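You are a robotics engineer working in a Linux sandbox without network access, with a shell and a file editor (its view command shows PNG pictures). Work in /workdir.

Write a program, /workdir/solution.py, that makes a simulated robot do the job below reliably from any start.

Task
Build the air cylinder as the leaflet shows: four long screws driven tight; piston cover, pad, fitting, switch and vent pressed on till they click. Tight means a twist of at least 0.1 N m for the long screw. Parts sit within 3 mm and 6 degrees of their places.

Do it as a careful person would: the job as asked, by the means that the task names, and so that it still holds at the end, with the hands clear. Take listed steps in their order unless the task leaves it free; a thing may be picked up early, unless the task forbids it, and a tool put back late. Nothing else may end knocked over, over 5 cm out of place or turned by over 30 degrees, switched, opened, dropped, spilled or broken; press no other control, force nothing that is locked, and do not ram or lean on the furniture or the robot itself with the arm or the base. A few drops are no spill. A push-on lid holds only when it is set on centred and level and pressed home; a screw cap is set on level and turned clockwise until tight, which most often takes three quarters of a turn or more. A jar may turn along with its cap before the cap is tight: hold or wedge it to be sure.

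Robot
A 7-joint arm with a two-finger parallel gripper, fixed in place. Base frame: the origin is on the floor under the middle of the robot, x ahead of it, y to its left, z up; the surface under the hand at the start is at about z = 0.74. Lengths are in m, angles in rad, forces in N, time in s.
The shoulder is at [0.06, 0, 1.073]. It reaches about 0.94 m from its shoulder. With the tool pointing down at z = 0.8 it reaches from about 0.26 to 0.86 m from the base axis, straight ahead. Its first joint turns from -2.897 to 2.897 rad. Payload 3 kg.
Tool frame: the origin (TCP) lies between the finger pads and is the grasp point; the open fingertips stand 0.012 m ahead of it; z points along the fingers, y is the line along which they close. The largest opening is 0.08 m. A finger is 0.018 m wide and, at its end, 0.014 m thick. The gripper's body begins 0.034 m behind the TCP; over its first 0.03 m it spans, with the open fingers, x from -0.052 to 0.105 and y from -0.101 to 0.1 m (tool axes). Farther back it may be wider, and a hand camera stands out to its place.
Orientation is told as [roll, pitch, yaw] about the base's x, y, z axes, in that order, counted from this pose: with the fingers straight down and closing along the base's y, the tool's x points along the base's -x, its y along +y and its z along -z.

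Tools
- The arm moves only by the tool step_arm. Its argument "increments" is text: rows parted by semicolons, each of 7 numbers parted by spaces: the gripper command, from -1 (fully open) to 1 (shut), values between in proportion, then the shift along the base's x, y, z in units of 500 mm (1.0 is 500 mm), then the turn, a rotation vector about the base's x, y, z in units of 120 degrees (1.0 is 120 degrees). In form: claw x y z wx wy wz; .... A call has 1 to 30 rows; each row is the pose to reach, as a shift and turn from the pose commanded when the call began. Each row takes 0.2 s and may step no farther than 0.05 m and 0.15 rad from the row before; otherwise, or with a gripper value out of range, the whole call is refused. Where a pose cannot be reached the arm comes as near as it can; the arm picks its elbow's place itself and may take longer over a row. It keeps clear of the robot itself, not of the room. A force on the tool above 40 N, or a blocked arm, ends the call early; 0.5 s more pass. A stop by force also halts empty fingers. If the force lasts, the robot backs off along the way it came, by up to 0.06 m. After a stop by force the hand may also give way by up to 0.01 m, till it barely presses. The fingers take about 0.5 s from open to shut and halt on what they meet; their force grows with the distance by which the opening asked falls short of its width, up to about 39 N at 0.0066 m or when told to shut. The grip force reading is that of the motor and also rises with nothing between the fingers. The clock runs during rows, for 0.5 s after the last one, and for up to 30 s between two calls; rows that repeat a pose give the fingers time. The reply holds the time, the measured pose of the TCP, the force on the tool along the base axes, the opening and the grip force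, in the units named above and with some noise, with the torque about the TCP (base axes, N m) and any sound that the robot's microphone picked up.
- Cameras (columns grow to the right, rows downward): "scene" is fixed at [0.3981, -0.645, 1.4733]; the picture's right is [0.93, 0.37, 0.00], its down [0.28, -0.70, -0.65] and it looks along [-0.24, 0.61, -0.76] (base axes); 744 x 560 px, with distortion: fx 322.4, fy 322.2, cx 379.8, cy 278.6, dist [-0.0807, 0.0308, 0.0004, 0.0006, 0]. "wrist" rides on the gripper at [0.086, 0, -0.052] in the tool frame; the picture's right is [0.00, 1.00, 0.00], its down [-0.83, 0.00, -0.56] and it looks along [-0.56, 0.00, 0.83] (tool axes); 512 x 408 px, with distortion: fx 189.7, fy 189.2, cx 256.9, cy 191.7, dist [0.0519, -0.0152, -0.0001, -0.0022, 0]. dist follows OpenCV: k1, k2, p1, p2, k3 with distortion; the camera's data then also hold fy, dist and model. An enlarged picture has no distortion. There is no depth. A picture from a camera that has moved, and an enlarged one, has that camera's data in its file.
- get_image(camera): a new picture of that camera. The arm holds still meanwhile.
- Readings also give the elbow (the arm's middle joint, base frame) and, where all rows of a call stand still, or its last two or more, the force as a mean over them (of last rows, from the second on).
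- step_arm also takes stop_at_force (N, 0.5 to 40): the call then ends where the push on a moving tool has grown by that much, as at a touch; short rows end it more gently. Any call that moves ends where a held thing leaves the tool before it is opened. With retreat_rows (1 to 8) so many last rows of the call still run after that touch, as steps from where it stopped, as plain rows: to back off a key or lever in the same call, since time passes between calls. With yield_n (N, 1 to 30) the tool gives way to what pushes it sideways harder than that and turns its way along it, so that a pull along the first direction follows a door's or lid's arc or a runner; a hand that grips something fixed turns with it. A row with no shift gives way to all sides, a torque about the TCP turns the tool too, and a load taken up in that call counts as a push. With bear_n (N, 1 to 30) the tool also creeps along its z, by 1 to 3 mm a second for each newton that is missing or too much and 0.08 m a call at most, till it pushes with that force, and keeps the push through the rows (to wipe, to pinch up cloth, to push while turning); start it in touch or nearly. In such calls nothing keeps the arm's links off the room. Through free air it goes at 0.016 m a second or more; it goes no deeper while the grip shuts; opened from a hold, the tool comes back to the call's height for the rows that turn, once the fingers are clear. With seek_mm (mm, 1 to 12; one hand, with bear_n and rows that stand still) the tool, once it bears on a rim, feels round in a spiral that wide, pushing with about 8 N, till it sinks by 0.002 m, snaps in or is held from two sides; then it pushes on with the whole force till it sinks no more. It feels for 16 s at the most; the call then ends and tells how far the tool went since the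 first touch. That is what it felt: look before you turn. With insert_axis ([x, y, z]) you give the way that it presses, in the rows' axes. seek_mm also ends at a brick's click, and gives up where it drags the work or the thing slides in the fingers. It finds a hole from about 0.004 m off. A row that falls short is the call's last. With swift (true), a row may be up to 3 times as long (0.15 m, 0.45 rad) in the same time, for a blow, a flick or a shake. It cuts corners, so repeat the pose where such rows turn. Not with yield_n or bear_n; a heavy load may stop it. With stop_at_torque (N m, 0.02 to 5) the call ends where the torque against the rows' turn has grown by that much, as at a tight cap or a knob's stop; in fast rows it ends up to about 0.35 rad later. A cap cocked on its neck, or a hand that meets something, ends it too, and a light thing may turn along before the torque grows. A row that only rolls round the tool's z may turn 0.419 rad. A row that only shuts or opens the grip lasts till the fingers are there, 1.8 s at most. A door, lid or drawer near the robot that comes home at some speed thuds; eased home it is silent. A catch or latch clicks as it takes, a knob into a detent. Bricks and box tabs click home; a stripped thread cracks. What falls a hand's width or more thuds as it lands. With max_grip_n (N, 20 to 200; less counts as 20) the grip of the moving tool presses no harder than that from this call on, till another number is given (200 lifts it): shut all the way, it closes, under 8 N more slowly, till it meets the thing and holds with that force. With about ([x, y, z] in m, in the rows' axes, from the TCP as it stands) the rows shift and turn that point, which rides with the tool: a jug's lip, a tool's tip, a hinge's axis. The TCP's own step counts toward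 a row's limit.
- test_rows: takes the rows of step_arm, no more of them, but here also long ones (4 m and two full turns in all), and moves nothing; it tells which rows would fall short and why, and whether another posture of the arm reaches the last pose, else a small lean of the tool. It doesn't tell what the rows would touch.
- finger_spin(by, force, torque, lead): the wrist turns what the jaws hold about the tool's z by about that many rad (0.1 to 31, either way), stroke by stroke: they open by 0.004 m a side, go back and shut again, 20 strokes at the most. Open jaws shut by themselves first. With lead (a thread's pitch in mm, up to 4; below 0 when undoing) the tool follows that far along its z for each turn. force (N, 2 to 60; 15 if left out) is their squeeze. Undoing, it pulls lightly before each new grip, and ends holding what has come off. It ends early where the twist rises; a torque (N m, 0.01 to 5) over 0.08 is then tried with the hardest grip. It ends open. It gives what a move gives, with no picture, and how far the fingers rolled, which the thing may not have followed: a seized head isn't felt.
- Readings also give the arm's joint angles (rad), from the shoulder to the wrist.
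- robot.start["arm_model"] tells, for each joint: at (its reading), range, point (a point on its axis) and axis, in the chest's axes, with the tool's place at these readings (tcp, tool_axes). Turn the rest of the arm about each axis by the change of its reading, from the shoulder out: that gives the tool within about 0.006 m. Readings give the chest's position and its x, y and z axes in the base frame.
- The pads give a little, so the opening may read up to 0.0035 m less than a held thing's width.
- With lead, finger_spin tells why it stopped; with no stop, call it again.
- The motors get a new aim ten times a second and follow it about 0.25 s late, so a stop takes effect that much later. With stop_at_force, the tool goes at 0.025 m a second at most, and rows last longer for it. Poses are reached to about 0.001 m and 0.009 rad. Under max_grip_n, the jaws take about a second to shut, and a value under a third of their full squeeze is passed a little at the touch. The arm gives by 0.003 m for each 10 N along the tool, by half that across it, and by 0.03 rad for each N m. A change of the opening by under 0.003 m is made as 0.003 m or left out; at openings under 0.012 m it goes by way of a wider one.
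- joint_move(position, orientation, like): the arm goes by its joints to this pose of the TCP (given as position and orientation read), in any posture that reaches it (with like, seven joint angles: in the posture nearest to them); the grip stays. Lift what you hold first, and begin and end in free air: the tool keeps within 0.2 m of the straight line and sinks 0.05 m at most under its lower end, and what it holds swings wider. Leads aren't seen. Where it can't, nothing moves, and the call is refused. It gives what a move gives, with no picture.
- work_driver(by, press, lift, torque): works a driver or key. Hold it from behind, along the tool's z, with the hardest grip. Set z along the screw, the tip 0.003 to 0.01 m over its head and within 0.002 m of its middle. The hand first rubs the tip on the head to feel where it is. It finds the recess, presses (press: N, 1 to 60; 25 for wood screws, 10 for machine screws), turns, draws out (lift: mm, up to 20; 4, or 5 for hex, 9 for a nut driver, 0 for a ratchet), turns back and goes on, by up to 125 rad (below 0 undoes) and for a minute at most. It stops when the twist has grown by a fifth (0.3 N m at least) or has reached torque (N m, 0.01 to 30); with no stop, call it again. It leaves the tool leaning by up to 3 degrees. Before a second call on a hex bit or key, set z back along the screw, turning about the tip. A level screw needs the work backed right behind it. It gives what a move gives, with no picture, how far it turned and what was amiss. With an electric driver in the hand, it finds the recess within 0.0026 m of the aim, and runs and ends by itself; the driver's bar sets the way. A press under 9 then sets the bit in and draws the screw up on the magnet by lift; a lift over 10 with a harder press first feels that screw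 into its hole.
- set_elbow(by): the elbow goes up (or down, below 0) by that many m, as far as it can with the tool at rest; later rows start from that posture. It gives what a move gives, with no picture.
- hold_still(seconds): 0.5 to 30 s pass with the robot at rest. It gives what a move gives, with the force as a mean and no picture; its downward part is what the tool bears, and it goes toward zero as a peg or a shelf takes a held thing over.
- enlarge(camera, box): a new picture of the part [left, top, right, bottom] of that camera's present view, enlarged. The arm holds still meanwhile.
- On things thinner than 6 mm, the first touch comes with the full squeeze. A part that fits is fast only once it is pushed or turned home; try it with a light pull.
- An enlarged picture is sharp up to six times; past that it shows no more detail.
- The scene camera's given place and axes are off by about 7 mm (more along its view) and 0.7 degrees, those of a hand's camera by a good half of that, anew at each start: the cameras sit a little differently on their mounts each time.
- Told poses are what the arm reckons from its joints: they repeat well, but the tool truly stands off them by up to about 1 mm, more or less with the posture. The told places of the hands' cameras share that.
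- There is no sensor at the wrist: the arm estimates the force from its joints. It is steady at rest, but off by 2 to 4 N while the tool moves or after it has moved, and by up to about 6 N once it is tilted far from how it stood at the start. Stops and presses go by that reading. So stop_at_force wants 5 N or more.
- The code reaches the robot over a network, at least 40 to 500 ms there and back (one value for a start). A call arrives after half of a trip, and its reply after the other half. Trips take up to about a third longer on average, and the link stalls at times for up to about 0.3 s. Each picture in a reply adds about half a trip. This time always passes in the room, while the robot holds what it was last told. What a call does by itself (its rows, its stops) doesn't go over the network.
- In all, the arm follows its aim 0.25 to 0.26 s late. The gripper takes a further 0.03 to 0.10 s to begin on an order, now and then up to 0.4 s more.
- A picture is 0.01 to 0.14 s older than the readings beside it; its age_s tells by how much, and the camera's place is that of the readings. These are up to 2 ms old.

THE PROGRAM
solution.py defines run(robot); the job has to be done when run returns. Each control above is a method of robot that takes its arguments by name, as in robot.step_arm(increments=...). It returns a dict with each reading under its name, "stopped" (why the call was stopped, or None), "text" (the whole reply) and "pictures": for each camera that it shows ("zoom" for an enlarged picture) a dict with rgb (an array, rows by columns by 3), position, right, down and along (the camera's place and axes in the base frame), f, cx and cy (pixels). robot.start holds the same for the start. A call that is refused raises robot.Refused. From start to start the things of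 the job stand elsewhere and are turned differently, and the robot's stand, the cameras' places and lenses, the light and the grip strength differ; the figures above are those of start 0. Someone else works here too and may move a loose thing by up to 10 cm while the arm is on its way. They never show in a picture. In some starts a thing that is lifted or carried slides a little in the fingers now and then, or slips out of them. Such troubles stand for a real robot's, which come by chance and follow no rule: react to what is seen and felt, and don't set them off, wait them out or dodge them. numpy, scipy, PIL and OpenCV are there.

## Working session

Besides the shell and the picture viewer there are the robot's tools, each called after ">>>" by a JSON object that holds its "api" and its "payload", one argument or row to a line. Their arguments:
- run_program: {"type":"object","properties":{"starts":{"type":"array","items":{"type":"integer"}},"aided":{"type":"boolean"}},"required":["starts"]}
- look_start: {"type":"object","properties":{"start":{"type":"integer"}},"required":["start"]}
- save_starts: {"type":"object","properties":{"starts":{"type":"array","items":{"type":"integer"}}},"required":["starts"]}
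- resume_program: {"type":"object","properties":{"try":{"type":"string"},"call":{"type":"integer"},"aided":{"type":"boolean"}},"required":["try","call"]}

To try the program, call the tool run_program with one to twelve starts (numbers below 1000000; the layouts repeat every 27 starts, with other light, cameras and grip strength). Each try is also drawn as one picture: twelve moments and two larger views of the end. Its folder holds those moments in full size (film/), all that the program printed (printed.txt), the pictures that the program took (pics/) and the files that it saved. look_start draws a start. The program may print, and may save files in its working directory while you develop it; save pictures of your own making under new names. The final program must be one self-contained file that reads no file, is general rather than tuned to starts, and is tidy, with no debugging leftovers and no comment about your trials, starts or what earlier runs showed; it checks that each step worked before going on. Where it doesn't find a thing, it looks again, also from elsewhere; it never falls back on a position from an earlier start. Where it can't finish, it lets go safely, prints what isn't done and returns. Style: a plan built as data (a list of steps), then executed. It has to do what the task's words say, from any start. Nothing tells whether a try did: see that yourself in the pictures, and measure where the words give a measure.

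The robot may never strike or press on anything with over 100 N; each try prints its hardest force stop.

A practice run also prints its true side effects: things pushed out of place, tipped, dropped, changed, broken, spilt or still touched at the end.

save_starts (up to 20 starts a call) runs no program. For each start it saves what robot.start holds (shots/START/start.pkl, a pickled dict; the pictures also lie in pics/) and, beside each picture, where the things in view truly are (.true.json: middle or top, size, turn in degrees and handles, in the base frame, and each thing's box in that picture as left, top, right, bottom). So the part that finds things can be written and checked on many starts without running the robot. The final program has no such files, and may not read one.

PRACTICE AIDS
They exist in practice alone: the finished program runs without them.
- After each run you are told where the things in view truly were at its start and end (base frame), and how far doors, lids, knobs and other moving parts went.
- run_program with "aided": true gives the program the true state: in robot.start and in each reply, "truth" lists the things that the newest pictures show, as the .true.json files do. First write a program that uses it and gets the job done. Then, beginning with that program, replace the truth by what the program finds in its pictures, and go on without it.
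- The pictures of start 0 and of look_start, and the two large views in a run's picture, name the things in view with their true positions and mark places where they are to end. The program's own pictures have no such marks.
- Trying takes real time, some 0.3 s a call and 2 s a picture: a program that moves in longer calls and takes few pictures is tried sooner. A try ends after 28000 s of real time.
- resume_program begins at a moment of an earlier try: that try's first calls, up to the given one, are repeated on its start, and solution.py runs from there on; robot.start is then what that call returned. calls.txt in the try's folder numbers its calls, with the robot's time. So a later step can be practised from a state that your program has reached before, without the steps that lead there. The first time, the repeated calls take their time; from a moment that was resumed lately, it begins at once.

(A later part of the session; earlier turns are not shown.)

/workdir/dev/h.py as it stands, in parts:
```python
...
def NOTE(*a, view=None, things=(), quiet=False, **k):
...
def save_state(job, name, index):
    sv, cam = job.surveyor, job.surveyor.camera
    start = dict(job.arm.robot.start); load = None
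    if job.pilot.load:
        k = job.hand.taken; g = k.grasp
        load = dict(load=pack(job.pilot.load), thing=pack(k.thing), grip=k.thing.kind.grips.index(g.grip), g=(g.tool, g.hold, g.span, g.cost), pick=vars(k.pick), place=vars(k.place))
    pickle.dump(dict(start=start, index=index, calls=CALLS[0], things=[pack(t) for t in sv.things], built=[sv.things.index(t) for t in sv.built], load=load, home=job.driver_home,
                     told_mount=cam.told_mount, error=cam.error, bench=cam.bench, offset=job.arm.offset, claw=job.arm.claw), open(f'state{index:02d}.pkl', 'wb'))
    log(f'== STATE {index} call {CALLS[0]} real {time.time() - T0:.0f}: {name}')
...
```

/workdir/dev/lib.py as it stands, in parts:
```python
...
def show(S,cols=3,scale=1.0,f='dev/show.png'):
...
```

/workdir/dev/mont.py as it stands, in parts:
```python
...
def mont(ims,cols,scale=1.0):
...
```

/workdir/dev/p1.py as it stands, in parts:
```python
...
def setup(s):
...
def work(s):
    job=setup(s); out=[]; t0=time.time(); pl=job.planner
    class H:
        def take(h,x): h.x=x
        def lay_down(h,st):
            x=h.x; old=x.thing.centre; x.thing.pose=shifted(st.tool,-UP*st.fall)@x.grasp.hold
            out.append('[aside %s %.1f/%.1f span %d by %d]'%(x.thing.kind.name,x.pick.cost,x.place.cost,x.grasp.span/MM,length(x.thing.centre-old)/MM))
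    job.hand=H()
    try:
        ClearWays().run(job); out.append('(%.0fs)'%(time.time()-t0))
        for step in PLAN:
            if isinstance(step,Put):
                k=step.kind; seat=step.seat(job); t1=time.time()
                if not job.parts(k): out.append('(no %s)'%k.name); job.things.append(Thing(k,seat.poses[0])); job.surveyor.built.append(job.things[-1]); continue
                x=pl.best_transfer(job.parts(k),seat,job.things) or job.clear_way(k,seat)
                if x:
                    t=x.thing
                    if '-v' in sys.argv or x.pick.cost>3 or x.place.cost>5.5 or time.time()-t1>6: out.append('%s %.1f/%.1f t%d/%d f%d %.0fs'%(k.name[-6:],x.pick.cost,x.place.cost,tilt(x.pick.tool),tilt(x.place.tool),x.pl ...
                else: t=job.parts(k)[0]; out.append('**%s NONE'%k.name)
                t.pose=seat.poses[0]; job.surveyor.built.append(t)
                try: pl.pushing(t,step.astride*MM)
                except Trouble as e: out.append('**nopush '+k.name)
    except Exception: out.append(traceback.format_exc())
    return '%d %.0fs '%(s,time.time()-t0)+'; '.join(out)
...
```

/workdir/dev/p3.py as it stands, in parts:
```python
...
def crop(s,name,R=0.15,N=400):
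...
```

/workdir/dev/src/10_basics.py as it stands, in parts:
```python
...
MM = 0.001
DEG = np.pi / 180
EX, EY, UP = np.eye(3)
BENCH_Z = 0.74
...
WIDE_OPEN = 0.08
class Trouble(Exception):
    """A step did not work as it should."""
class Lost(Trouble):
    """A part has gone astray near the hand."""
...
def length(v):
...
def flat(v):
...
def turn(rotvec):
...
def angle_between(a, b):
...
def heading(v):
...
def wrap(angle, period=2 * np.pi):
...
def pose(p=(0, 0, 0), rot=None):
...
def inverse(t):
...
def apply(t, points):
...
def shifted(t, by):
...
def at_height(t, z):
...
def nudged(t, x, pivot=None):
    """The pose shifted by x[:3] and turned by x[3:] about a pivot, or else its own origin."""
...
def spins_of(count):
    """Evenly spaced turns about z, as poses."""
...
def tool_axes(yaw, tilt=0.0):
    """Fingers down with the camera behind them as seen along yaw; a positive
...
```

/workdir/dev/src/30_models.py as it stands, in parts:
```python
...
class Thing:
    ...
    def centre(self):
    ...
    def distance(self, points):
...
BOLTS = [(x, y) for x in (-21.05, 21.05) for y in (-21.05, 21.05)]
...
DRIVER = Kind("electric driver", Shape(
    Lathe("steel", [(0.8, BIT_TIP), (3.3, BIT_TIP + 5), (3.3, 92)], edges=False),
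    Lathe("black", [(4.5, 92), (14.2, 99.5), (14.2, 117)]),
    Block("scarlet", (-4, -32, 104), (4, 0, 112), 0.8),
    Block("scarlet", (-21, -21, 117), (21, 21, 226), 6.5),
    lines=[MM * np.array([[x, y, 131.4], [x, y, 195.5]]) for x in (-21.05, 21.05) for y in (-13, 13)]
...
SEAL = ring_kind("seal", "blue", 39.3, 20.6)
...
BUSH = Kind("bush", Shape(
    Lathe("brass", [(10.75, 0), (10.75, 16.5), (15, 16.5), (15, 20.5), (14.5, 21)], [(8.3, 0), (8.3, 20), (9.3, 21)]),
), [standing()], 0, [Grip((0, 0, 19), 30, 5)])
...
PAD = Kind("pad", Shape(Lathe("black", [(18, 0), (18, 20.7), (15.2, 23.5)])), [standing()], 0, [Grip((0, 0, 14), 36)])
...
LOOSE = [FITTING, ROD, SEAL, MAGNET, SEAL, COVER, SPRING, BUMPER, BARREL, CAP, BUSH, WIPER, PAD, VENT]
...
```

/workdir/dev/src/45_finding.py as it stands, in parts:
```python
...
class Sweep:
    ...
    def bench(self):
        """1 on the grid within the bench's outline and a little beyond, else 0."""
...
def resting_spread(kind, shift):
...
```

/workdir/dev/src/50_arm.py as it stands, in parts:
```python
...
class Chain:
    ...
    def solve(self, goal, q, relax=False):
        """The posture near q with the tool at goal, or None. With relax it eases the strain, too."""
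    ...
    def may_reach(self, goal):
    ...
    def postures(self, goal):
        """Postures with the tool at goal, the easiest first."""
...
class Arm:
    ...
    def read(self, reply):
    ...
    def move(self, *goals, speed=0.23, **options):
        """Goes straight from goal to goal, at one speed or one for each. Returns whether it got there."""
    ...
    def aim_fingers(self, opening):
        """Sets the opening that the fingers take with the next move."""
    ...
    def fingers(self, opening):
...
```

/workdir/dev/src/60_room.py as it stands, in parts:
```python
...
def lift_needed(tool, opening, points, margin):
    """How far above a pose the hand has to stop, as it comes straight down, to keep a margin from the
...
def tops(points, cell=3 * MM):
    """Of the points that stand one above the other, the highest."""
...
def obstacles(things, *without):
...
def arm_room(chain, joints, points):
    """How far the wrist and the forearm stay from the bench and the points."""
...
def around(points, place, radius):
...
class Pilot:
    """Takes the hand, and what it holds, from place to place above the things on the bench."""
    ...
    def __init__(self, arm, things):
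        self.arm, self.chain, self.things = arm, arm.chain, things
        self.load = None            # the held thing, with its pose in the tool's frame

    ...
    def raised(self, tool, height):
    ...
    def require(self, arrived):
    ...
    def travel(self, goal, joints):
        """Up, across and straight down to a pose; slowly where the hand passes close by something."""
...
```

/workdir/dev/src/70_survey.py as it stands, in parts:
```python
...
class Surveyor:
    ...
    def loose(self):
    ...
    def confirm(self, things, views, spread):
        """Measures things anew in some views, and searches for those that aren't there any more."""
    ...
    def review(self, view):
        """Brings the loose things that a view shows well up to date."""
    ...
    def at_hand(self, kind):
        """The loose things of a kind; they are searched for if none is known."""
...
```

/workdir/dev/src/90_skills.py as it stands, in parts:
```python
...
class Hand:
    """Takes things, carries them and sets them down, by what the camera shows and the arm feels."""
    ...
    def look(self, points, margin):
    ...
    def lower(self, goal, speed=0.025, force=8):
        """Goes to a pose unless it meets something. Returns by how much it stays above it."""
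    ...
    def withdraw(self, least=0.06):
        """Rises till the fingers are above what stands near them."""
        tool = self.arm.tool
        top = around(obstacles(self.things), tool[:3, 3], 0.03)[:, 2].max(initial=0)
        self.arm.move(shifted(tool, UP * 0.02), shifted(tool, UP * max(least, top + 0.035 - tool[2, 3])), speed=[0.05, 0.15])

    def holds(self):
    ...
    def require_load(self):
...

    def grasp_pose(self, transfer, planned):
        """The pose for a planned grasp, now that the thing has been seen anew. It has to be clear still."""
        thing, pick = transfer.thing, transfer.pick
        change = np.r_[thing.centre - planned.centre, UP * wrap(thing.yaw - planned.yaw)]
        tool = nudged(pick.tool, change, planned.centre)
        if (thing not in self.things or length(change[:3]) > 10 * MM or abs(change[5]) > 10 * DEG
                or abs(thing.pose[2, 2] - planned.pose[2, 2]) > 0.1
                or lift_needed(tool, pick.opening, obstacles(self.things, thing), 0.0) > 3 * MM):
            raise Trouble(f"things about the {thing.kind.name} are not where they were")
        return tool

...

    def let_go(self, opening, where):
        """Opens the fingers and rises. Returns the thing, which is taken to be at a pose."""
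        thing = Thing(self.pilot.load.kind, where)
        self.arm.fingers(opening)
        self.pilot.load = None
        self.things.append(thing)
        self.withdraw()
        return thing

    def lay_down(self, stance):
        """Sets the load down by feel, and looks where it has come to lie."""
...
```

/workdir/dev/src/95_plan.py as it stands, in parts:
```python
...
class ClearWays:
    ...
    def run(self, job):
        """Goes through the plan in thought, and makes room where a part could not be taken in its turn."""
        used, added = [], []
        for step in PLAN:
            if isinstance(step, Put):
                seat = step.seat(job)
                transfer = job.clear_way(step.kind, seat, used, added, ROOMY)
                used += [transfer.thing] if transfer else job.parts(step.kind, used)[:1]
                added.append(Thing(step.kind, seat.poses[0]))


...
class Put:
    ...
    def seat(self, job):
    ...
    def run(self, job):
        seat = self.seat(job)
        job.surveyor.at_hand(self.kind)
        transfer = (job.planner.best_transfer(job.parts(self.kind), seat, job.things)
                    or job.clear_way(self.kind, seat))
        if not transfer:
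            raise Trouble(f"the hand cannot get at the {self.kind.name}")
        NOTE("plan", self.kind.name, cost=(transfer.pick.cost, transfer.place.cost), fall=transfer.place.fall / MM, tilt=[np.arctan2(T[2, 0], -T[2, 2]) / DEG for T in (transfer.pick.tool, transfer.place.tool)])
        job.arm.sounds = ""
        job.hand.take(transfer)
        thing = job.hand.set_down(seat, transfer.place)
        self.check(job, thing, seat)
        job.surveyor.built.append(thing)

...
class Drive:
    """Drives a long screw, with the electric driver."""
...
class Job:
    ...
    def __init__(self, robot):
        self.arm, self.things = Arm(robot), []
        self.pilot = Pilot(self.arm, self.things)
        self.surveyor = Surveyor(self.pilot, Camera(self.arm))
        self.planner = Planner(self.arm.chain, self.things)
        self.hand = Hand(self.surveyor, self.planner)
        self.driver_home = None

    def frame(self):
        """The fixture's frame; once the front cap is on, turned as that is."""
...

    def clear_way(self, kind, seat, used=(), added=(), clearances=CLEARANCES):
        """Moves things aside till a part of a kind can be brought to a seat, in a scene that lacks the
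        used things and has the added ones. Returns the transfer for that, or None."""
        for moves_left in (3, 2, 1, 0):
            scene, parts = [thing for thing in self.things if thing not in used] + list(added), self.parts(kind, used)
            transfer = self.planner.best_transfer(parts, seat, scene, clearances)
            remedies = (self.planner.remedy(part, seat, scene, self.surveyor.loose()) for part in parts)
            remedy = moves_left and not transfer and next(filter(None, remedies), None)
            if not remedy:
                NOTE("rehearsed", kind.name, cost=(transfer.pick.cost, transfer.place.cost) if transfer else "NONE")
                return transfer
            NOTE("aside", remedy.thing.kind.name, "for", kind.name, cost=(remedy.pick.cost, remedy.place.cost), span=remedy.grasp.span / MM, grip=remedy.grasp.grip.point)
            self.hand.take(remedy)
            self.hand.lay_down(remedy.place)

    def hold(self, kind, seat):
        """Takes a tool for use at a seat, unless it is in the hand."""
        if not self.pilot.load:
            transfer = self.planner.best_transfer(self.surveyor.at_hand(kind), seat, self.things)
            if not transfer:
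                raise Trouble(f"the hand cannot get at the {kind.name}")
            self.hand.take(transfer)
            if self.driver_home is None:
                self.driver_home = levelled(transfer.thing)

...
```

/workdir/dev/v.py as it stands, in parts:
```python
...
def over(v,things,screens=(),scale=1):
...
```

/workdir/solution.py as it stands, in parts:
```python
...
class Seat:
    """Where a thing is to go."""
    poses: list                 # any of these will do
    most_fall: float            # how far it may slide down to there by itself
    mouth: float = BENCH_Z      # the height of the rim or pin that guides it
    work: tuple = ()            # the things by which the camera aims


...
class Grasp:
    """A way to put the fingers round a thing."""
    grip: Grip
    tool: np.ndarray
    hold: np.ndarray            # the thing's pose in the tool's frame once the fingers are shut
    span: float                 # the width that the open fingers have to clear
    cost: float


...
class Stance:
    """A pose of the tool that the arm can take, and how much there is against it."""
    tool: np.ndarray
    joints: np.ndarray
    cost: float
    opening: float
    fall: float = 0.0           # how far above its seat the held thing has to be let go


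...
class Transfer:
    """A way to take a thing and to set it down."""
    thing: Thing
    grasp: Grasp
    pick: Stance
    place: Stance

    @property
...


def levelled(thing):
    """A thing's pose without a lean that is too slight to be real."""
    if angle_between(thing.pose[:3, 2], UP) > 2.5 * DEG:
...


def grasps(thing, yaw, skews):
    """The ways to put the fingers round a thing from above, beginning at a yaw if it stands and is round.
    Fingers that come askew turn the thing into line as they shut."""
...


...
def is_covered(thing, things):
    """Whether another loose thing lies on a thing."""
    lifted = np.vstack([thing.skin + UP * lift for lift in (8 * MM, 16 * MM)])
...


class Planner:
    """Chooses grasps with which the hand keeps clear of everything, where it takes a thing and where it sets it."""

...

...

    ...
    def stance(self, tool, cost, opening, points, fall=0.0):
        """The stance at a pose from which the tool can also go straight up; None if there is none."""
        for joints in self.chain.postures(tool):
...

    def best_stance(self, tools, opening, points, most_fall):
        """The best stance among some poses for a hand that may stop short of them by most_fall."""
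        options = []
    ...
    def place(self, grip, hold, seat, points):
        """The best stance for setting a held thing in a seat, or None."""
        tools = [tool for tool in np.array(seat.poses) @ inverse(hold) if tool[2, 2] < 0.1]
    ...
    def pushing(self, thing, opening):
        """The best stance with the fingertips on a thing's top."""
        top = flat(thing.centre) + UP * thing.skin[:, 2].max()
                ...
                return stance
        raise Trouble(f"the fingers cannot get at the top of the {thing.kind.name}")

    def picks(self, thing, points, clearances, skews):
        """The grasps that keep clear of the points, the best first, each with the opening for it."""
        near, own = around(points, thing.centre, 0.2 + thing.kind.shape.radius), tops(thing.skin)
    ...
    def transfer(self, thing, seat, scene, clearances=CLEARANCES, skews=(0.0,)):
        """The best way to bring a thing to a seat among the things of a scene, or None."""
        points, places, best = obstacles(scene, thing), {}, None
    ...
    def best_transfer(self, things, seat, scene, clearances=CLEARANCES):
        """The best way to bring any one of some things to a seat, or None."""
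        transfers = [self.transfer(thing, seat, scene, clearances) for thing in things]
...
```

```bash
cd /workdir; cat > dev/src/80_grasp.py <<'E'


# ---------------------------------------------------------------- planning a grasp

RELEASE_GAP = 3.5 * MM
HEADROOM = 0.12
MOST_SLANT = 43 * DEG
FALL_COST = 30
# The room kept round the hand, the gap between each open finger and the thing, and the cost of so little room.
CLEARANCES = [(14 * MM, 7 * MM, 0.0), (6 * MM, 6 * MM, 0.6), (3 * MM, 4 * MM, 1.5), (1 * MM, 3 * MM, 3.5)]
ROOMY = CLEARANCES[:-1]
TILTS = np.array([tool_axes(0, tilt * DEG) for tilt in range(-180, 180, 5)])


@dataclass
class Seat:
    """Where a thing is to go."""
    poses: list                 # any of these will do
    most_fall: float            # how far it may slide down to there by itself
    mouth: float = BENCH_Z      # the height of the rim or pin that guides it
    work: tuple = ()            # the things by which the camera aims


@dataclass
class Grasp:
    """A way to put the fingers round a thing."""
    grip: Grip
    tool: np.ndarray
    hold: np.ndarray            # the thing's pose in the tool's frame once the fingers are shut
    cost: float


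@dataclass
class Stance:
    """A pose of the tool that the arm can take, and how much there is against it."""
    tool: np.ndarray
    joints: np.ndarray
    cost: float
    opening: float
    fall: float = 0.0           # how far above its seat the held thing has to be let go


@dataclass
class Transfer:
    """A way to take a thing and to set it down."""
    thing: Thing
    grasp: Grasp
    pick: Stance
    place: Stance

    @property
    def cost(self):
        return self.pick.cost + self.place.cost


def levelled(thing):
    """A thing's pose without a lean that is too slight to be real."""
    if angle_between(thing.pose[:3, 2], UP) > 2.5 * DEG:
        return thing.pose
    return nudged(thing.pose, np.r_[0, 0, 0, np.cross(thing.pose[:3, 2], UP)], thing.centre)


def grasps(thing, yaw):
    """The ways to put the fingers round a thing from above, beginning at a yaw if it stands and is round."""
    rest = levelled(thing)
    first = heading(turn(UP * yaw)[:, 0] @ rest[:3, :3] if thing.upright else rest[2, :3])
    for rank, grip in enumerate(thing.kind.grips):
        point = apply(rest, np.array(grip.point) * MM)
        for spin in np.array(grip.spins or range(0, 360, 15 if thing.upright else 180)) * DEG:
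            turned = rest @ pose(rot=turn(UP * (first + spin)))
            facing, held = (rest[:3, :3] @ turn(UP * spin), rest) if grip.spins else (turned[:3, :3], turned)
            for rot in facing @ TILTS:
                if rot[2, 2] < -np.cos(MOST_SLANT) and rot[2, 0] < np.sin(grip.most_tilt * DEG) and abs(rot[2, 1]) < 0.4:
                    tips = 12 * MM * rot[2, 2] - 9 * MM * abs(rot[2, 0])
                    tool = at_height(pose(point - 3 * MM * rot[:, 2], rot), point[2] - grip.depth * MM - tips)
                    yield Grasp(grip, tool, inverse(tool) @ held, 0.3 * rank + 2 * (1 + rot[2, 2]))


def fingertips_on(point, yaw, tilt, side=0.0):
    """The tool's pose with the lowest edge of the fingertips on a point, which may lie to one side."""
    return pose(point, tool_axes(yaw, tilt)) @ pose([9 * MM * np.sign(tilt), side, -12 * MM])


def is_covered(thing, things):
    """Whether another loose thing lies on a thing."""
    lifted = np.vstack([thing.skin + UP * lift for lift in (8 * MM, 16 * MM)])
    return any(other is not thing and other.kind.grips and other.centre[2] > thing.centre[2] + 2 * MM
               and other.distance(lifted).min() < -2 * MM for other in things)


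class Planner:
    """Chooses grasps with which the hand keeps clear of everything, where it takes a thing and where it sets it."""

    def __init__(self, chain, things):
        self.chain, self.things = chain, things
        self.veer = 0.0             # the yaw liked best, counted from the line from the shoulder to the tool

    def liked_yaw(self, place):
        return heading(place - self.chain.shoulder) + self.veer

    def wryness(self, tool):
        return 0.12 * abs(wrap(heading(tool[:3, 1]) - np.pi / 2 - self.liked_yaw(tool[:3, 3])))

    def stance(self, tool, cost, opening, points, fall=0.0):
        """The stance at a pose from which the tool can also go straight up; None if there is none."""
        for joints in self.chain.postures(tool):
            room = arm_room(self.chain, joints, points)
            higher = self.chain.solve(shifted(tool, UP * HEADROOM), joints)
            if room > 12 * MM and higher is not None and np.abs(higher - joints).max() < 1.2:
                strain = max(self.chain.strain(joints), self.chain.strain(higher))
                return Stance(tool, joints, cost + 1.5 * strain + max(0.0, 2 - room / 0.02), opening, fall)
        return None

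    def best_stance(self, tools, opening, points, most_fall):
        """The best stance among some poses for a hand that may stop short of them by most_fall."""
        options = []
        for tool in tools:
            near, falls = around(points, tool[:3, 3], 0.2), []
            for margin, _, cost in reversed(CLEARANCES):
                fall = lift_needed(tool, opening, near, margin)
                if fall > most_fall:
                    break
                falls.append((cost + FALL_COST * fall + self.wryness(tool), fall, shifted(tool, UP * fall)))
            options += sorted(falls, key=itemgetter(0))[:1]
        best = None
        for cost, fall, tool in sorted(options, key=itemgetter(0)):
            if best and best.cost < cost + 0.25:
                break
            stance = self.stance(tool, cost, opening, points, fall)
            best = stance if stance and (not best or stance.cost < best.cost) else best
        return best

    def place(self, grip, hold, seat, points):
        """The best stance for setting a held thing in a seat, or None."""
        tools = [tool for tool in np.array(seat.poses) @ inverse(hold) if tool[2, 2] < 0.1]
        return self.best_stance(tools, grip.width * MM + 2 * RELEASE_GAP, points, max(0.0, seat.most_fall - 1.5 * MM))

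    def pushing(self, thing, opening):
        """The best stance with the fingertips on a thing's top."""
        top = flat(thing.centre) + UP * thing.skin[:, 2].max()
        for tilts in [0], [-30, 30], [-62, -70, 78]:
            tools = [fingertips_on(top, yaw * DEG, tilt * DEG) for yaw, tilt in product(range(0, 360, 15), tilts)]
            stance = self.best_stance(tools, opening, obstacles(self.things, thing), 0.0)
            if stance:
                return stance
        raise Trouble(f"the fingers cannot get at the top of the {thing.kind.name}")

    def picks(self, thing, points, clearances):
        """The grasps that keep clear of the points, the best first, each with the opening for it."""
        near, own = around(points, thing.centre, 0.2 + thing.kind.shape.radius), tops(thing.skin)

        def fitted(grasp, margin, gap, cost):
            opening = min(grasp.grip.width * MM + 2 * gap, WIDE_OPEN)
            lift = lift_needed(grasp.tool, opening, near, margin)
            if lift < (grasp.grip.depth - 2) * MM:
                lift = max(lift, lift_needed(grasp.tool, opening, own, 0.3 * MM))
            if lift < (grasp.grip.depth - 2) * MM:
                tool = shifted(grasp.tool, UP * lift)
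                return replace(grasp, tool=tool, hold=inverse(tool) @ grasp.tool @ grasp.hold,
                               cost=grasp.cost + cost + lift / 0.01), opening
            return None

        queue = [(grasp.cost + self.wryness(grasp.tool), number, grasp, None)
                 for number, grasp in enumerate(grasps(thing, self.liked_yaw(thing.centre)))]
        heapify(queue)
        while queue:
            cost, number, grasp, opening = heappop(queue)
            if opening:
                yield grasp, opening
            elif self.chain.may_reach(grasp.tool) and fitted(grasp, *clearances[-1]):
                grasp, opening = next(filter(None, (fitted(replace(grasp, cost=cost), *room) for room in clearances)))
                heappush(queue, (grasp.cost, number, grasp, opening))

    def can_take(self, thing, points, clearances):
        return any(self.stance(grasp.tool, 0.0, opening, points)
                   for grasp, opening in self.picks(thing, points, clearances))

    def transfer(self, thing, seat, scene, clearances=ROOMY):
        """The best way to bring a thing to a seat among the things of a scene, or None."""
        points, places, best = obstacles(scene, thing), {}, None
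        for grasp, opening in [] if is_covered(thing, scene) else self.picks(thing, points, clearances):
            grip, hold = grasp.grip, grasp.hold
            if best and grasp.cost + FALL_COST * best.place.fall + 0.25 > best.cost:
                break
            key = (grip, *np.round(hold[:3, 3] / (2 * MM)), *np.round(hold[:3, :3].ravel() * 30))
            if key not in places:
                places[key] = hold, self.place(grip, hold, seat, points)
            like, place = places[key]
            if place and (not best or grasp.cost + place.cost + 0.25 < best.cost):
                pick = self.stance(grasp.tool, grasp.cost, opening, points)
                if pick and (not best or pick.cost + place.cost < best.cost):
                    best = Transfer(thing, grasp, pick, replace(place, tool=place.tool @ like @ inverse(hold)))
        return best

    def best_transfer(self, things, seat, scene, clearances=ROOMY):
        """The best way to bring any one of some things to a seat, or None."""
        transfers = [self.transfer(thing, seat, scene, clearances) for thing in things]
        return min(filter(None, transfers), key=attrgetter("cost"), default=None)
E
cat > dev/src/85_untangle.py <<'E'


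# ---------------------------------------------------------------- making room

@dataclass
class Drag:
    """A way to slide a thing along the bench under the fingertips."""
    thing: Thing
    pick: Stance
    path: list                  # the tool's poses on the way, in its frame at the start


class Untangler:
    """Plans the moves after which a part that is hemmed in, or at the edge of the arm's reach, can be taken."""

    def __init__(self, planner):
        self.planner, self.chain, self.things = planner, planner.chain, planner.things

    def inside(self, spots):
        """How far spots lie within the outline of all that stands on the bench."""
        outline = cv2.convexHull(obstacles(self.things)[:, :2].astype(np.float32))
        return np.array([cv2.pointPolygonTest(outline, tuple(spot[:2]), True) for spot in spots])

    def rooms(self, spots, points):
        """How much room the hand has at spots, less what they lie beyond easy reach."""
        shadows = np.minimum(1.5 * (points[:, 2] - BENCH_Z), 0.1)
        return np.array([(np.linalg.norm(points[:, :2] - spot[:2], axis=1) - shadows).min()
                         - max(0.0, length(flat(spot - self.chain.shoulder)) - 0.75) for spot in spots])

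    def free_spots(self, scene):
        """Places on the bench that are in easy reach and clear of everything; the roomiest first."""
        spots = np.array([flat(self.chain.shoulder) + reach * turn(UP * yaw)[:, 0] + UP * BENCH_Z
                          for reach in np.arange(0.44, 0.73, 0.02) for yaw in np.arange(-np.pi, np.pi, 0.035)])
        spots = spots[self.inside(spots) > 0.04]
        rooms = self.rooms(spots, obstacles(dict.fromkeys(self.things + scene))[::3])
        for _ in range(6):
            spot = spots[rooms.argmax()]
            rooms[np.linalg.norm(spots - spot, axis=1) < 0.06] = -1
            yield spot

    def way_aside(self, thing, scene, seat, clearances):
        """A transfer to a free spot; with a seat, to one from which it can later go there. None if there is none."""
        kind, others, planner = thing.kind, obstacles(self.things, thing), self.planner
        if not planner.can_take(thing, others, clearances):
            return None
        rest = min(kind.rests, key=lambda rest: abs(rest[2, 2] - thing.pose[2, 2]))
        rest = shifted(rest, -flat(apply(rest, kind.shape.centre)))
        scene = [other for other in scene if other is not thing]
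        for spot in self.free_spots(scene):
            laid = [Thing(kind, pose(spot) @ spin @ rest) for spin in spins_of(8)]
            near = around(others, spot, 0.2) * [1, 1, 0] + UP * laid[0].centre[2]
            laid = [there for there in laid if there.distance(near).min(initial=1) > 0.015]
            if seat:
                distinct = laid if kind.folds or not thing.upright else laid[:1]
                later = [planner.transfer(there, seat, scene) for there in distinct]
                least = min((way.cost for way in later if way), default=0)
                laid = [there for there, way in zip(laid, cycle(later)) if way and way.cost < least + 1]
            poses = [there.pose @ spin for there in laid for spin in spins_of(kind.folds or 2)]
            transfer = poses and planner.transfer(thing, Seat(poses, 5 * MM), self.things, clearances)
            if transfer:
                return transfer
        return None

    def footholds(self, thing, points):
        """The stances with both fingertips, or one of the open fingers, on a thing's top; the best first."""
        own, near, stances = tops(thing.skin), around(points, thing.centre, 0.25), []
        contacts = [(0.55 * thing.kind.grips[0].width * MM, 0.0)]
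        contacts += [(WIDE_OPEN, side * (WIDE_OPEN / 2 + 7 * MM)) for side in (-1, 1) if thing.upright]
        yaws = np.arange(0, 360, 10) * DEG if thing.upright else thing.yaw + np.array([0, np.pi])
        options = []
        for (opening, side), yaw, tilt in product(contacts, yaws, np.arange(-55, 56, 5) * DEG):
            tool = fingertips_on(thing.centre, yaw, tilt, side)
            if self.chain.may_reach(tool):
                tool = shifted(tool, UP * lift_needed(tool, opening, own, 0.0))
                costs = (cost for margin, _, cost in CLEARANCES if not lift_needed(tool, opening, near, margin))
                if not lift_needed(tool, opening, near, CLEARANCES[-1][0]):
                    options.append((next(costs) + bool(side) + 2 * abs(tilt) + self.planner.wryness(tool), tool, opening))
        for cost, tool, opening in sorted(options, key=itemgetter(0)):
            stances += filter(None, [self.planner.stance(tool, cost, opening, points)])
            if len(stances) == 40:
                break
        return sorted(stances, key=attrgetter("cost"))

    def slides(self, thing):
        """The paths along which a thing can slide without meeting anything, each as a list of moves."""
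        near = [other for other in self.things if other is not thing and other.distance(thing.centre) < 0.2]
        skin = thing.skin[::3]

        def gaps(move):
            return np.array([other.distance(apply(move, skin)).min() for other in near])

        least = np.minimum(gaps(pose()), 6 * MM) - MM
        twists = np.array([0, 45, -45, 90, -90] if thing.kind.folds else [0]) * DEG
        for way, reach, twist in product(spins_of(18), (0.02, 0.04, 0.07, 0.1), twists):
            shares = np.linspace(0, 1, 2 + int(max(reach / 0.006, abs(twist) / 0.12)))[1:]
            path = [nudged(pose(), share * np.r_[reach * way[:3, 0], 0, 0, twist], thing.centre) for share in shares]
            if all((gaps(move) > least).all() for move in path[::-1]):
                yield path

    def follows(self, stance, path, points):
        """Whether the hand keeps clear, and the arm keeps its posture, on a path from a stance."""
        near = around(points, stance.tool[:3, 3], 0.3)
        if any(lift_needed(move @ stance.tool, stance.opening, near, 1.5 * MM) for move in path[::-1]):
            return False
        joints = self.chain.solve(path[-1] @ stance.tool, stance.joints)
        return joints is not None and arm_room(self.chain, joints, points) > 12 * MM

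    def drag(self, thing):
        """A drag to where a low thing can be taken or, failing that, has more room. None if there is none."""
        points = obstacles(self.things, thing)
        low = thing.kind in LOOSE and thing.skin[:, 2].max() < BENCH_Z + 0.045
        stances = self.footholds(thing, points) if low else []
        paths = list(self.slides(thing)) if stances else []
        ends = [thing.centre] + [apply(path[-1], thing.centre) for path in paths]
        rooms, inside = np.minimum(self.rooms(ends, points), 0.05), self.inside(ends)
        gains = rooms[1:] - rooms[0] - [len(path) * MM for path in paths]
        fallback = None
        for k in np.argsort(-gains):
            path, onward = paths[k], inside[k + 1] > min(0.02, inside[0] + 5 * MM)
            stance = onward and next((stance for stance in stances if self.follows(stance, path, points)), None)
            if stance:
                drag = Drag(thing, stance, [inverse(stance.tool) @ move @ stance.tool for move in path])
                if self.planner.can_take(Thing(thing.kind, path[-1] @ thing.pose), points, ROOMY[:-1]):
                    return drag
                fallback = fallback or (drag if gains[k] > 0 else None)
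        return fallback

    def way_out(self, thing, scene, seat=None):
        """The safest move that frees a thing: a roomy transfer, else a drag, else a tight transfer. Or None."""
        if is_covered(thing, self.things):
            return None
        if self.planner.can_take(thing, obstacles(self.things, thing), ROOMY):
            return self.way_aside(thing, scene, seat, ROOMY)
        return self.drag(thing) or self.way_aside(thing, scene, seat, CLEARANCES)

    def remedy(self, thing, seat, scene, loose):
        """A move of a thing, or of a loose neighbour, after which the thing can go to a seat. Or None."""
        def is_free_without(*others):
            return self.planner.transfer(thing, seat, [other for other in scene if other not in others])

        gaps = {other: other.distance(thing.skin).min() for other in loose
                if other in scene and other is not thing and other.kind in LOOSE}
        near, blockers = sorted((other for other in gaps if gaps[other] < 0.12), key=gaps.get), []
        if near and is_free_without(*near):
            blockers = [other for other in near if is_free_without(other)] or near[:1]
        ways = [self.way_out(thing, scene, seat)] + [self.way_out(other, scene) for other in blockers]
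        return min(filter(None, ways), key=lambda way: way.pick.cost + 2 * isinstance(way, Drag), default=None)
E
python3 - <<'E'
def sub(f,a,b):
    s=open(f).read(); assert s.count(a)==1,(f,a,s.count(a)); open(f,'w').write(s.replace(a,b))
f='/workdir/dev/src/90_skills.py'
s=open(f).read()
i=s.index('    def grasp_pose'); j=s.index('    def let_go')
s=s[:i]+'''    def updated(self, way, planned):
        """The pose planned for taking or dragging a thing, now that it has been seen anew. It has to be clear still."""
        thing, pick = way.thing, way.pick
        change = np.r_[thing.centre - planned.centre, UP * wrap(thing.yaw - planned.yaw)]
        tool = nudged(pick.tool, change, planned.centre)
        if (thing not in self.things or length(change[:3]) > 10 * MM or abs(change[5]) > 10 * DEG
                or abs(thing.pose[2, 2] - planned.pose[2, 2]) > 0.1
                or lift_needed(tool, pick.opening, obstacles(self.things, thing), 0.0) > 3 * MM):
            raise Trouble(f"things about the {thing.kind.name} are not where they were")
        return tool

    def approach(self, way):
        """Comes to just above a thing, with a look at its surroundings and a close one at itself.
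        Returns the pose to go down to."""
        thing, pick, pilot, surveyor = way.thing, way.pick, self.pilot, self.surveyor
        planned = copy(thing)
        tall = [other.skin for other in surveyor.loose()
                if other.kind in LOOSE and other.centre[2] > BENCH_Z + 15 * MM and other.distance(thing.centre) < 0.2]
        self.arm.aim_fingers(pick.opening)
        pilot.travel(pilot.raised(shifted(pick.tool, UP * HEADROOM), Pilot.CRUISE), pick.joints)
        above = self.look(np.vstack([thing.skin, *tall]), 0.08)
        surveyor.review(above)
        pilot.travel(shifted(self.updated(way, planned), UP * 0.04), pick.joints)
        surveyor.confirm([thing], [above, self.look(thing.skin, 10 * MM)],
                         np.maximum(resting_spread(thing.kind, 1.5 * MM), MM))
        tool = self.updated(way, planned)
        clear = np.clip(thing.skin[:, 2].max() + 18 * MM - tool[2, 3], 10 * MM, 0.04)
        pilot.travel(shifted(tool, UP * clear), pick.joints)
        return tool

    def take(self, transfer):
        thing, arm, pilot = transfer.thing, self.arm, self.pilot
        short = self.lower(self.approach(transfer))
        if short < 2.5 * MM:
            arm.fingers(0.0)
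        NOTE("grip", thing.kind.name, short=short / MM, opening=arm.opening / MM, width=transfer.grasp.grip.width)
        if not -5 * MM < arm.opening - transfer.grasp.grip.width * MM < 3 * MM:
            arm.fingers(transfer.pick.opening)
            self.withdraw()
            self.things.remove(thing)
            raise Lost(thing.kind)
        self.things.remove(thing)
        self.taken, pilot.load = transfer, Thing(thing.kind, transfer.grasp.hold)
        lifted = shifted(arm.tool, UP * 0.03)
        arrived = arm.move(lifted, pilot.raised(lifted, Pilot.CRUISE), speed=[0.06, 0.2])
        self.require_load()
        pilot.require(arrived)

    def drag(self, drag):
        """Slides a thing along the bench, and looks where it has come to lie."""
        thing, arm = drag.thing, self.arm
        tool = self.approach(drag)
        push = float(np.clip(8 + arm.force[2], 4, 14))
        self.lower(shifted(tool, -UP * 5 * MM), force=6)
        start = arm.tool
        arm.move(start, start, *[start @ step for step in drag.path], speed=0.035, bear_n=push, insert_axis=[0, 0, -1])
        thing.pose = at_height(arm.tool, start[2, 3]) @ inverse(start) @ thing.pose
        NOTE("dragged", thing.kind.name, height=(start[2, 3] - tool[2, 3]) / MM, push=push, force=arm.force, went=(arm.tool[:3, 3] - start[:3, 3]) / MM)
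        self.withdraw()
        self.surveyor.confirm([thing], [self.look(thing.skin, 0.06)], resting_spread(thing.kind, 6 * MM))

'''+s[j:]
open(f,'w').write(s)
sub(f,'''        self.arm.move(shifted(tool, UP * 0.02), shifted(tool, UP * max(least, top + 0.035 - tool[2, 3])), speed=[0.05, 0.15])
''','''        goals = [shifted(tool, UP * 0.02), shifted(tool, UP * max(least, top + 0.035 - tool[2, 3]))]
        if not self.arm.move(*goals, speed=[0.05, 0.15]):
            self.arm.move(goals[-1], speed=0.05)
''')
f='/workdir/dev/src/95_plan.py'
sub(f,"transfer = job.clear_way(step.kind, seat, used, added, ROOMY)","transfer = job.clear_way(step.kind, seat, used, added)")
sub(f,'''        transfer = (job.planner.best_transfer(job.parts(self.kind), seat, job.things)
                    or job.clear_way(self.kind, seat))
''','''        transfer = (job.clear_way(self.kind, seat)
                    or job.planner.best_transfer(job.parts(self.kind), seat, job.things, CLEARANCES))
''')
s=open(f).read()
i=s.index('    def clear_way'); j=s.index('    def hold(')
s=s[:i]+'''    def clear_way(self, kind, seat, used=(), added=()):
        """Moves things aside till a part of a kind can be brought to a seat with room to spare, in a scene
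        that lacks the used things and has the added ones. Returns the transfer for that, or None."""
        for moves_left in (4, 3, 2, 1, 0):
            scene, parts = [thing for thing in self.things if thing not in used] + list(added), self.parts(kind, used)
            transfer = self.planner.best_transfer(parts, seat, scene)
            remedies = (self.untangler.remedy(part, seat, scene, self.surveyor.loose()) for part in parts)
            remedy = moves_left and not transfer and next(filter(None, remedies), None)
            if not remedy:
                NOTE("rehearsed", kind.name, cost=(transfer.pick.cost, transfer.place.cost) if transfer else "NONE")
                break
            NOTE(type(remedy).__name__, remedy.thing.kind.name, "for", kind.name, cost=remedy.pick.cost, opening=remedy.pick.opening / MM, tilt=np.arctan2(remedy.pick.tool[2, 0], -remedy.pick.tool[2, 2]) / DEG)
            if isinstance(remedy, Drag):
                self.hand.drag(remedy)
            else:
                self.hand.take(remedy)
                self.hand.lay_down(remedy.place)
        return transfer

'''+s[j:]
open(f,'w').write(s)
sub(f,"best_transfer(self.surveyor.at_hand(kind), seat, self.things)","best_transfer(self.surveyor.at_hand(kind), seat, self.things, CLEARANCES)")
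sub(f,"        self.hand = Hand(","        self.untangler = Untangler(self.planner)\n        self.hand = Hand(")
sub('/workdir/dev/h.py',"g=(g.tool, g.hold, g.span, g.cost)","g=(g.tool, g.hold, g.cost)")
f='/workdir/dev/p1.py'
sub(f,"span %d by %d]'%(x.thing.kind.name,x.pick.cost,x.place.cost,x.grasp.span/MM,length(x.thing.centre-old)/MM))","by %d]'%(x.thing.kind.name,x.pick.cost,x.place.cost,length(x.thing.centre-old)/MM))\n        def drag(h,x):\n            old=copy(x.thing); x.thing.pose=x.pick.tool@x.path[-1]@inverse(x.pick.tool)@old.pose\n            out.append('[DRAG %s %.1f op%d t%d by %s tw %d]'%(old.kind.name,x.pick.cost,x.pick.opening/MM,tilt(x.pick.tool),np.round(job.frame()[:3,:3].T@(x.thing.centre-old.centre)/MM)[:2],wrap(x.thing.yaw-old.yaw)/DEG))")
sub(f,"x=pl.best_transfer(job.parts(k),seat,job.things) or job.clear_way(k,seat)","x=job.clear_way(k,seat) or out.append('tight') or pl.best_transfer(job.parts(k),seat,job.things,CLEARANCES)")
sub(f,"    except Exception: out","""        st=Drive(BOLTS[0]); over=job.frame()@pose(np.r_[BOLTS[0],164]*MM)
        x=pl.best_transfer(job.parts(DRIVER),Seat([over@s for s in spins_of(12)],0.0),job.things,CLEARANCES)
        out.append('driver %.1f t%d'%(x.pick.cost,tilt(x.pick.tool)) if x else '**driver NONE')
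    except Exception: out""")
E
export OMP_NUM_THREADS=1 OPENBLAS_NUM_THREADS=1; timeout 570 python3 dev/p1.py 0 3 4 5 10 17 24 7 2 22
```

```text
0 35s [DRAG vent 1.7 op8 t0 by [-23.  33.] tw 0]; [aside vent 1.4/0.8 by 247]; (21s); pad 3.7/0.2 t40/40 f3 0s; driver 0.2 t-15
3 41s [aside rod 2.2/0.2 by 208]; [DRAG front cap 0.2 op31 t-5 by [ 11. -16.] tw 45]; [DRAG vent 3.7 op8 t5 by [ -6. -70.] tw 0]; (25s); **nopush seal; **nopush magnet; tight; **bush NONE; (no wiper); driver 0.6 t-35
4 45s (21s); tight; **seal NONE; [DRAG wiper 6.4 op80 t25 by [-97.  26.] tw 0]; driver 0.0 t0
5 46s (22s); tight; **pad NONE; vent 0.7/1.4 t37/-55 f0 9s; driver 0.2 t-5
10 51s [aside rod 0.0/0.1 by 359]; (30s); tight; **pad NONE; driver 0.5 t-25
17 61s [DRAG pad 2.5 op80 t5 by [-40.  57.] tw 0]; [DRAG vent 1.7 op8 t0 by [ 3. 40.] tw 0]; [aside vent 1.5/0.0 by 453]; (43s); driver 0.2 t-5
24 45s [DRAG fitting 1.7 op8 t-5 by [ -6. -70.] tw 0]; [DRAG front cap 0.2 op31 t0 by [-68.  18.] tw -45]; (24s); driver 0.1 t0
7 22s (10s); driver 0.7 t-40
2 43s [aside fitting 1.0/0.7 by 95]; [DRAG vent 6.0 op8 t45 by [-30. -63.] tw 0]; (26s); **nopush seal; **nopush magnet; **nopush seal; driver 0.1 t0
22 97s [aside seal 0.6/0.1 by 192]; (37s); magnet 3.6/2.9 t35/35 f97 0s; pad 3.3/0.2 t35/35 f4 1s; [aside vent 5.3/0.0 by 133]; vent 0.2/1.9 t-2/90 f4 43s; driver 0.3 t-15
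```

```bash
cd /workdir; export OMP_NUM_THREADS=1 OPENBLAS_NUM_THREADS=1; cat > dev/t.py <<'E'
from p1 import *
import p3
ims=[]
for s,kind in [(3,BUSH),(4,SEAL),(5,PAD),(10,PAD)]:
    job=setup(s); ch=job.arm.chain; t=max(job.parts(kind),key=lambda t:length(flat(t.centre-ch.shoulder))); F=job.frame()
    if kind is not SEAL: job.things[:]=[x for x in job.things if not x.kind.grips or x.kind is DRIVER or x is t]
    u=job.untangler; pts=obstacles(job.things,t); st=u.footholds(t,pts); paths=list(u.slides(t))
    print(s,kind.name,len(st),[(round(x.cost,1),round(x.opening/MM),tilt(x.tool),round(wrap(heading(x.tool[:3,2])-heading(t.centre-ch.shoulder))/DEG)) for x in st[:8]],len(paths),'inside',u.inside([t.centre]))
    for p in paths:
        e=apply(p[-1],t.centre); n=sum(u.follows(x,p,pts) for x in st)
        if n: print('   ',np.round(F[:3,:3].T@(e-t.centre)/MM)[:2],n,'inside %.3f room %.3f/%.3f'%(u.inside([e])[0],*u.rooms([e,t.centre],pts)),job.planner.can_take(Thing(kind,p[-1]@t.pose),pts,ROOMY))
    ims.append(p3.crop(s,kind.name,.25))
cv2.imwrite('dev/show.png',mont(ims,4))
E
python3 dev/t.py
```

```text
3 bush 8 [(np.float64(3.4), 80, -30, -29), (np.float64(3.6), 80, 30, -29), (np.float64(4.2), 80, -35, -29), (np.float64(4.4), 80, 35, -39), (np.float64(4.4), 80, 35, -29), (np.float64(4.5), 80, 30, -39), (np.float64(6.5), 80, -30, -19), (np.float64(6.9), 80, 30, -19)] 59 inside [0.0144]
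    [-11.  16.] 2 inside 0.024 room -0.172/-0.160 False
    [ -8. -18.] 3 inside -0.001 room -0.151/-0.160 False
    [ -2. -20.] 6 inside -0.004 room -0.149/-0.160 False
    [ -4. -40.] 4 inside -0.023 room -0.134/-0.160 True
    [ -6. -70.] 4 inside -0.051 room -0.102/-0.160 True
    [  -9. -100.] 4 inside -0.079 room -0.063/-0.160 True
    [  5. -19.] 8 inside -0.006 room -0.148/-0.160 False
    [ 10. -39.] 8 inside -0.026 room -0.134/-0.160 True
    [ 18. -68.] 8 inside -0.056 room -0.106/-0.160 True
    [ 26. -97.] 8 inside -0.086 room -0.075/-0.160 True
    [ 11. -16.] 8 inside -0.005 room -0.149/-0.160 False
    [ 23. -33.] 8 inside -0.025 room -0.137/-0.160 False
    [ 40. -57.] 6 inside -0.055 room -0.115/-0.160 True
    [ 57. -82.] 3 inside -0.085 room -0.092/-0.160 False
    [ 16. -11.] 3 inside -0.006 room -0.151/-0.160 False
    [19. -5.] 3 inside -0.006 room -0.162/-0.160 False
4 seal 40 [(np.float64(1.4), 22, -30, -2), (np.float64(1.4), 22, -30, -12), (np.float64(1.6), 22, -30, -22), (np.float64(1.6), 22, -25, -2), (np.float64(1.7), 22, -25, -12), (np.float64(1.8), 22, 30, -12), (np.float64(1.9), 22, 30, -22), (np.float64(1.9), 22, 35, -22)] 68 inside [0.0185]
    [14. 14.] 21 inside 0.019 room -0.045/-0.036 True
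    [28. 28.] 14 inside 0.020 room -0.051/-0.036 True
    [49. 50.] 1 inside 0.021 room -0.053/-0.036 True
    [ 8. 18.] 15 inside 0.013 room -0.044/-0.036 True
    [17. 36.] 2 inside 0.006 room -0.050/-0.036 True
    [ 2. 20.] 9 inside 0.006 room -0.043/-0.036 True
    [-5. 19.] 6 inside 0.002 room -0.040/-0.036 True
    [-11.  16.] 6 inside -0.001 room -0.037/-0.036 True
    [-16.  11.] 9 inside -0.001 room -0.034/-0.036 True
    [-19.   5.] 16 inside -0.001 room -0.030/-0.036 True
    [-20.  -2.] 22 inside -0.001 room -0.027/-0.036 True
    [-40.  -3.] 9 inside -0.021 room -0.018/-0.036 True
    [-18.  -8.] 37 inside 0.001 room -0.025/-0.036 True
    [-36. -17.] 34 inside -0.016 room -0.012/-0.036 True
    [-63. -30.] 25 inside -0.042 room 0.009/-0.036 True
    [-91. -42.] 20 inside -0.068 room 0.015/-0.036 True
    [-14. -14.] 40 inside 0.006 room -0.024/-0.036 True
    [-28. -28.] 40 inside -0.007 room -0.009/-0.036 True
    [-49. -50.] 40 inside -0.027 room 0.014/-0.036 True
    [-71. -71.] 40 inside -0.046 room 0.015/-0.036 True
    [ -8. -18.] 40 inside 0.012 room -0.024/-0.036 True
    [-17. -36.] 40 inside 0.005 room -0.009/-0.036 True
    [-30. -63.] 35 inside -0.006 room 0.015/-0.036 True
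    [-42. -91.] 33 inside -0.016 room 0.014/-0.036 True
    [ -2. -20.] 40 inside 0.018 room -0.026/-0.036 True
    [ -3. -40.] 40 inside 0.018 room -0.013/-0.036 True
    [ -6. -70.] 32 inside 0.018 room 0.015/-0.036 True
    [  -9. -100.] 29 inside 0.018 room 0.016/-0.036 True
    [  5. -19.] 40 inside 0.025 room -0.030/-0.036 True
    [ 10. -39.] 40 inside 0.032 room -0.021/-0.036 True
    [ 18. -68.] 30 inside 0.042 room 0.001/-0.036 True
    [ 26. -97.] 26 inside 0.052 room 0.030/-0.036 True
    [ 11. -16.] 40 inside 0.031 room -0.034/-0.036 True
    [ 23. -33.] 40 inside 0.044 room -0.031/-0.036 True
    [ 40. -57.] 34 inside 0.063 room -0.022/-0.036 True
    [ 57. -82.] 17 inside 0.082 room 0.003/-0.036 True
    [ 16. -11.] 40 inside 0.036 room -0.038/-0.036 True
    [ 33. -23.] 40 inside 0.053 room -0.041/-0.036 True
    [19. -5.] 39 inside 0.036 room -0.042/-0.036 True
    [ 39. -10.] 39 inside 0.054 room -0.047/-0.036 True
    [20.  2.] 39 inside 0.032 room -0.044/-0.036 True
    [40.  3.] 38 inside 0.045 room -0.050/-0.036 True
    [70.  6.] 34 inside 0.065 room -0.052/-0.036 True
    [100.   9.] 22 inside 0.085 room -0.042/-0.036 True
    [18.  8.] 39 inside 0.026 room -0.045/-0.036 True
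    [36. 17.] 36 inside 0.034 room -0.051/-0.036 True
    [63. 30.] 29 inside 0.045 room -0.052/-0.036 True
    [91. 42.] 21 inside 0.056 room -0.061/-0.036 TrueTraceback (most recent call last):
  File "/workdir/dev/t.py", line 12, in <module>
    ims.append(p3.crop(s,kind.name,.25))
               ~~~~~~~^^^^^^^^^^^^^^^^^
  File "/workdir/dev/p3.py", line 5, in crop
    t=min(c,key=lambda t:len(list(pl.picks(t,obstacles(things,t),CLEARANCES,[0.])))) if len(c)>1 else c[0]
      ~~~^^^^^^^^^^^^^^^^^^^^^^^^^^^^^^^^^^^^^^^^^^^^^^^^^^^^^^^^^^^^^^^^^^^^^^^^^^^
  File "/workdir/dev/p3.py", line 5, in <lambda>
    t=min(c,key=lambda t:len(list(pl.picks(t,obstacles(things,t),CLEARANCES,[0.])))) if len(c)>1 else c[0]
                                  ~~~~~~~~^^^^^^^^^^^^^^^^^^^^^^^^^^^^^^^^^^^^^^^
TypeError: Planner.picks() takes 4 positional arguments but 5 were given
```

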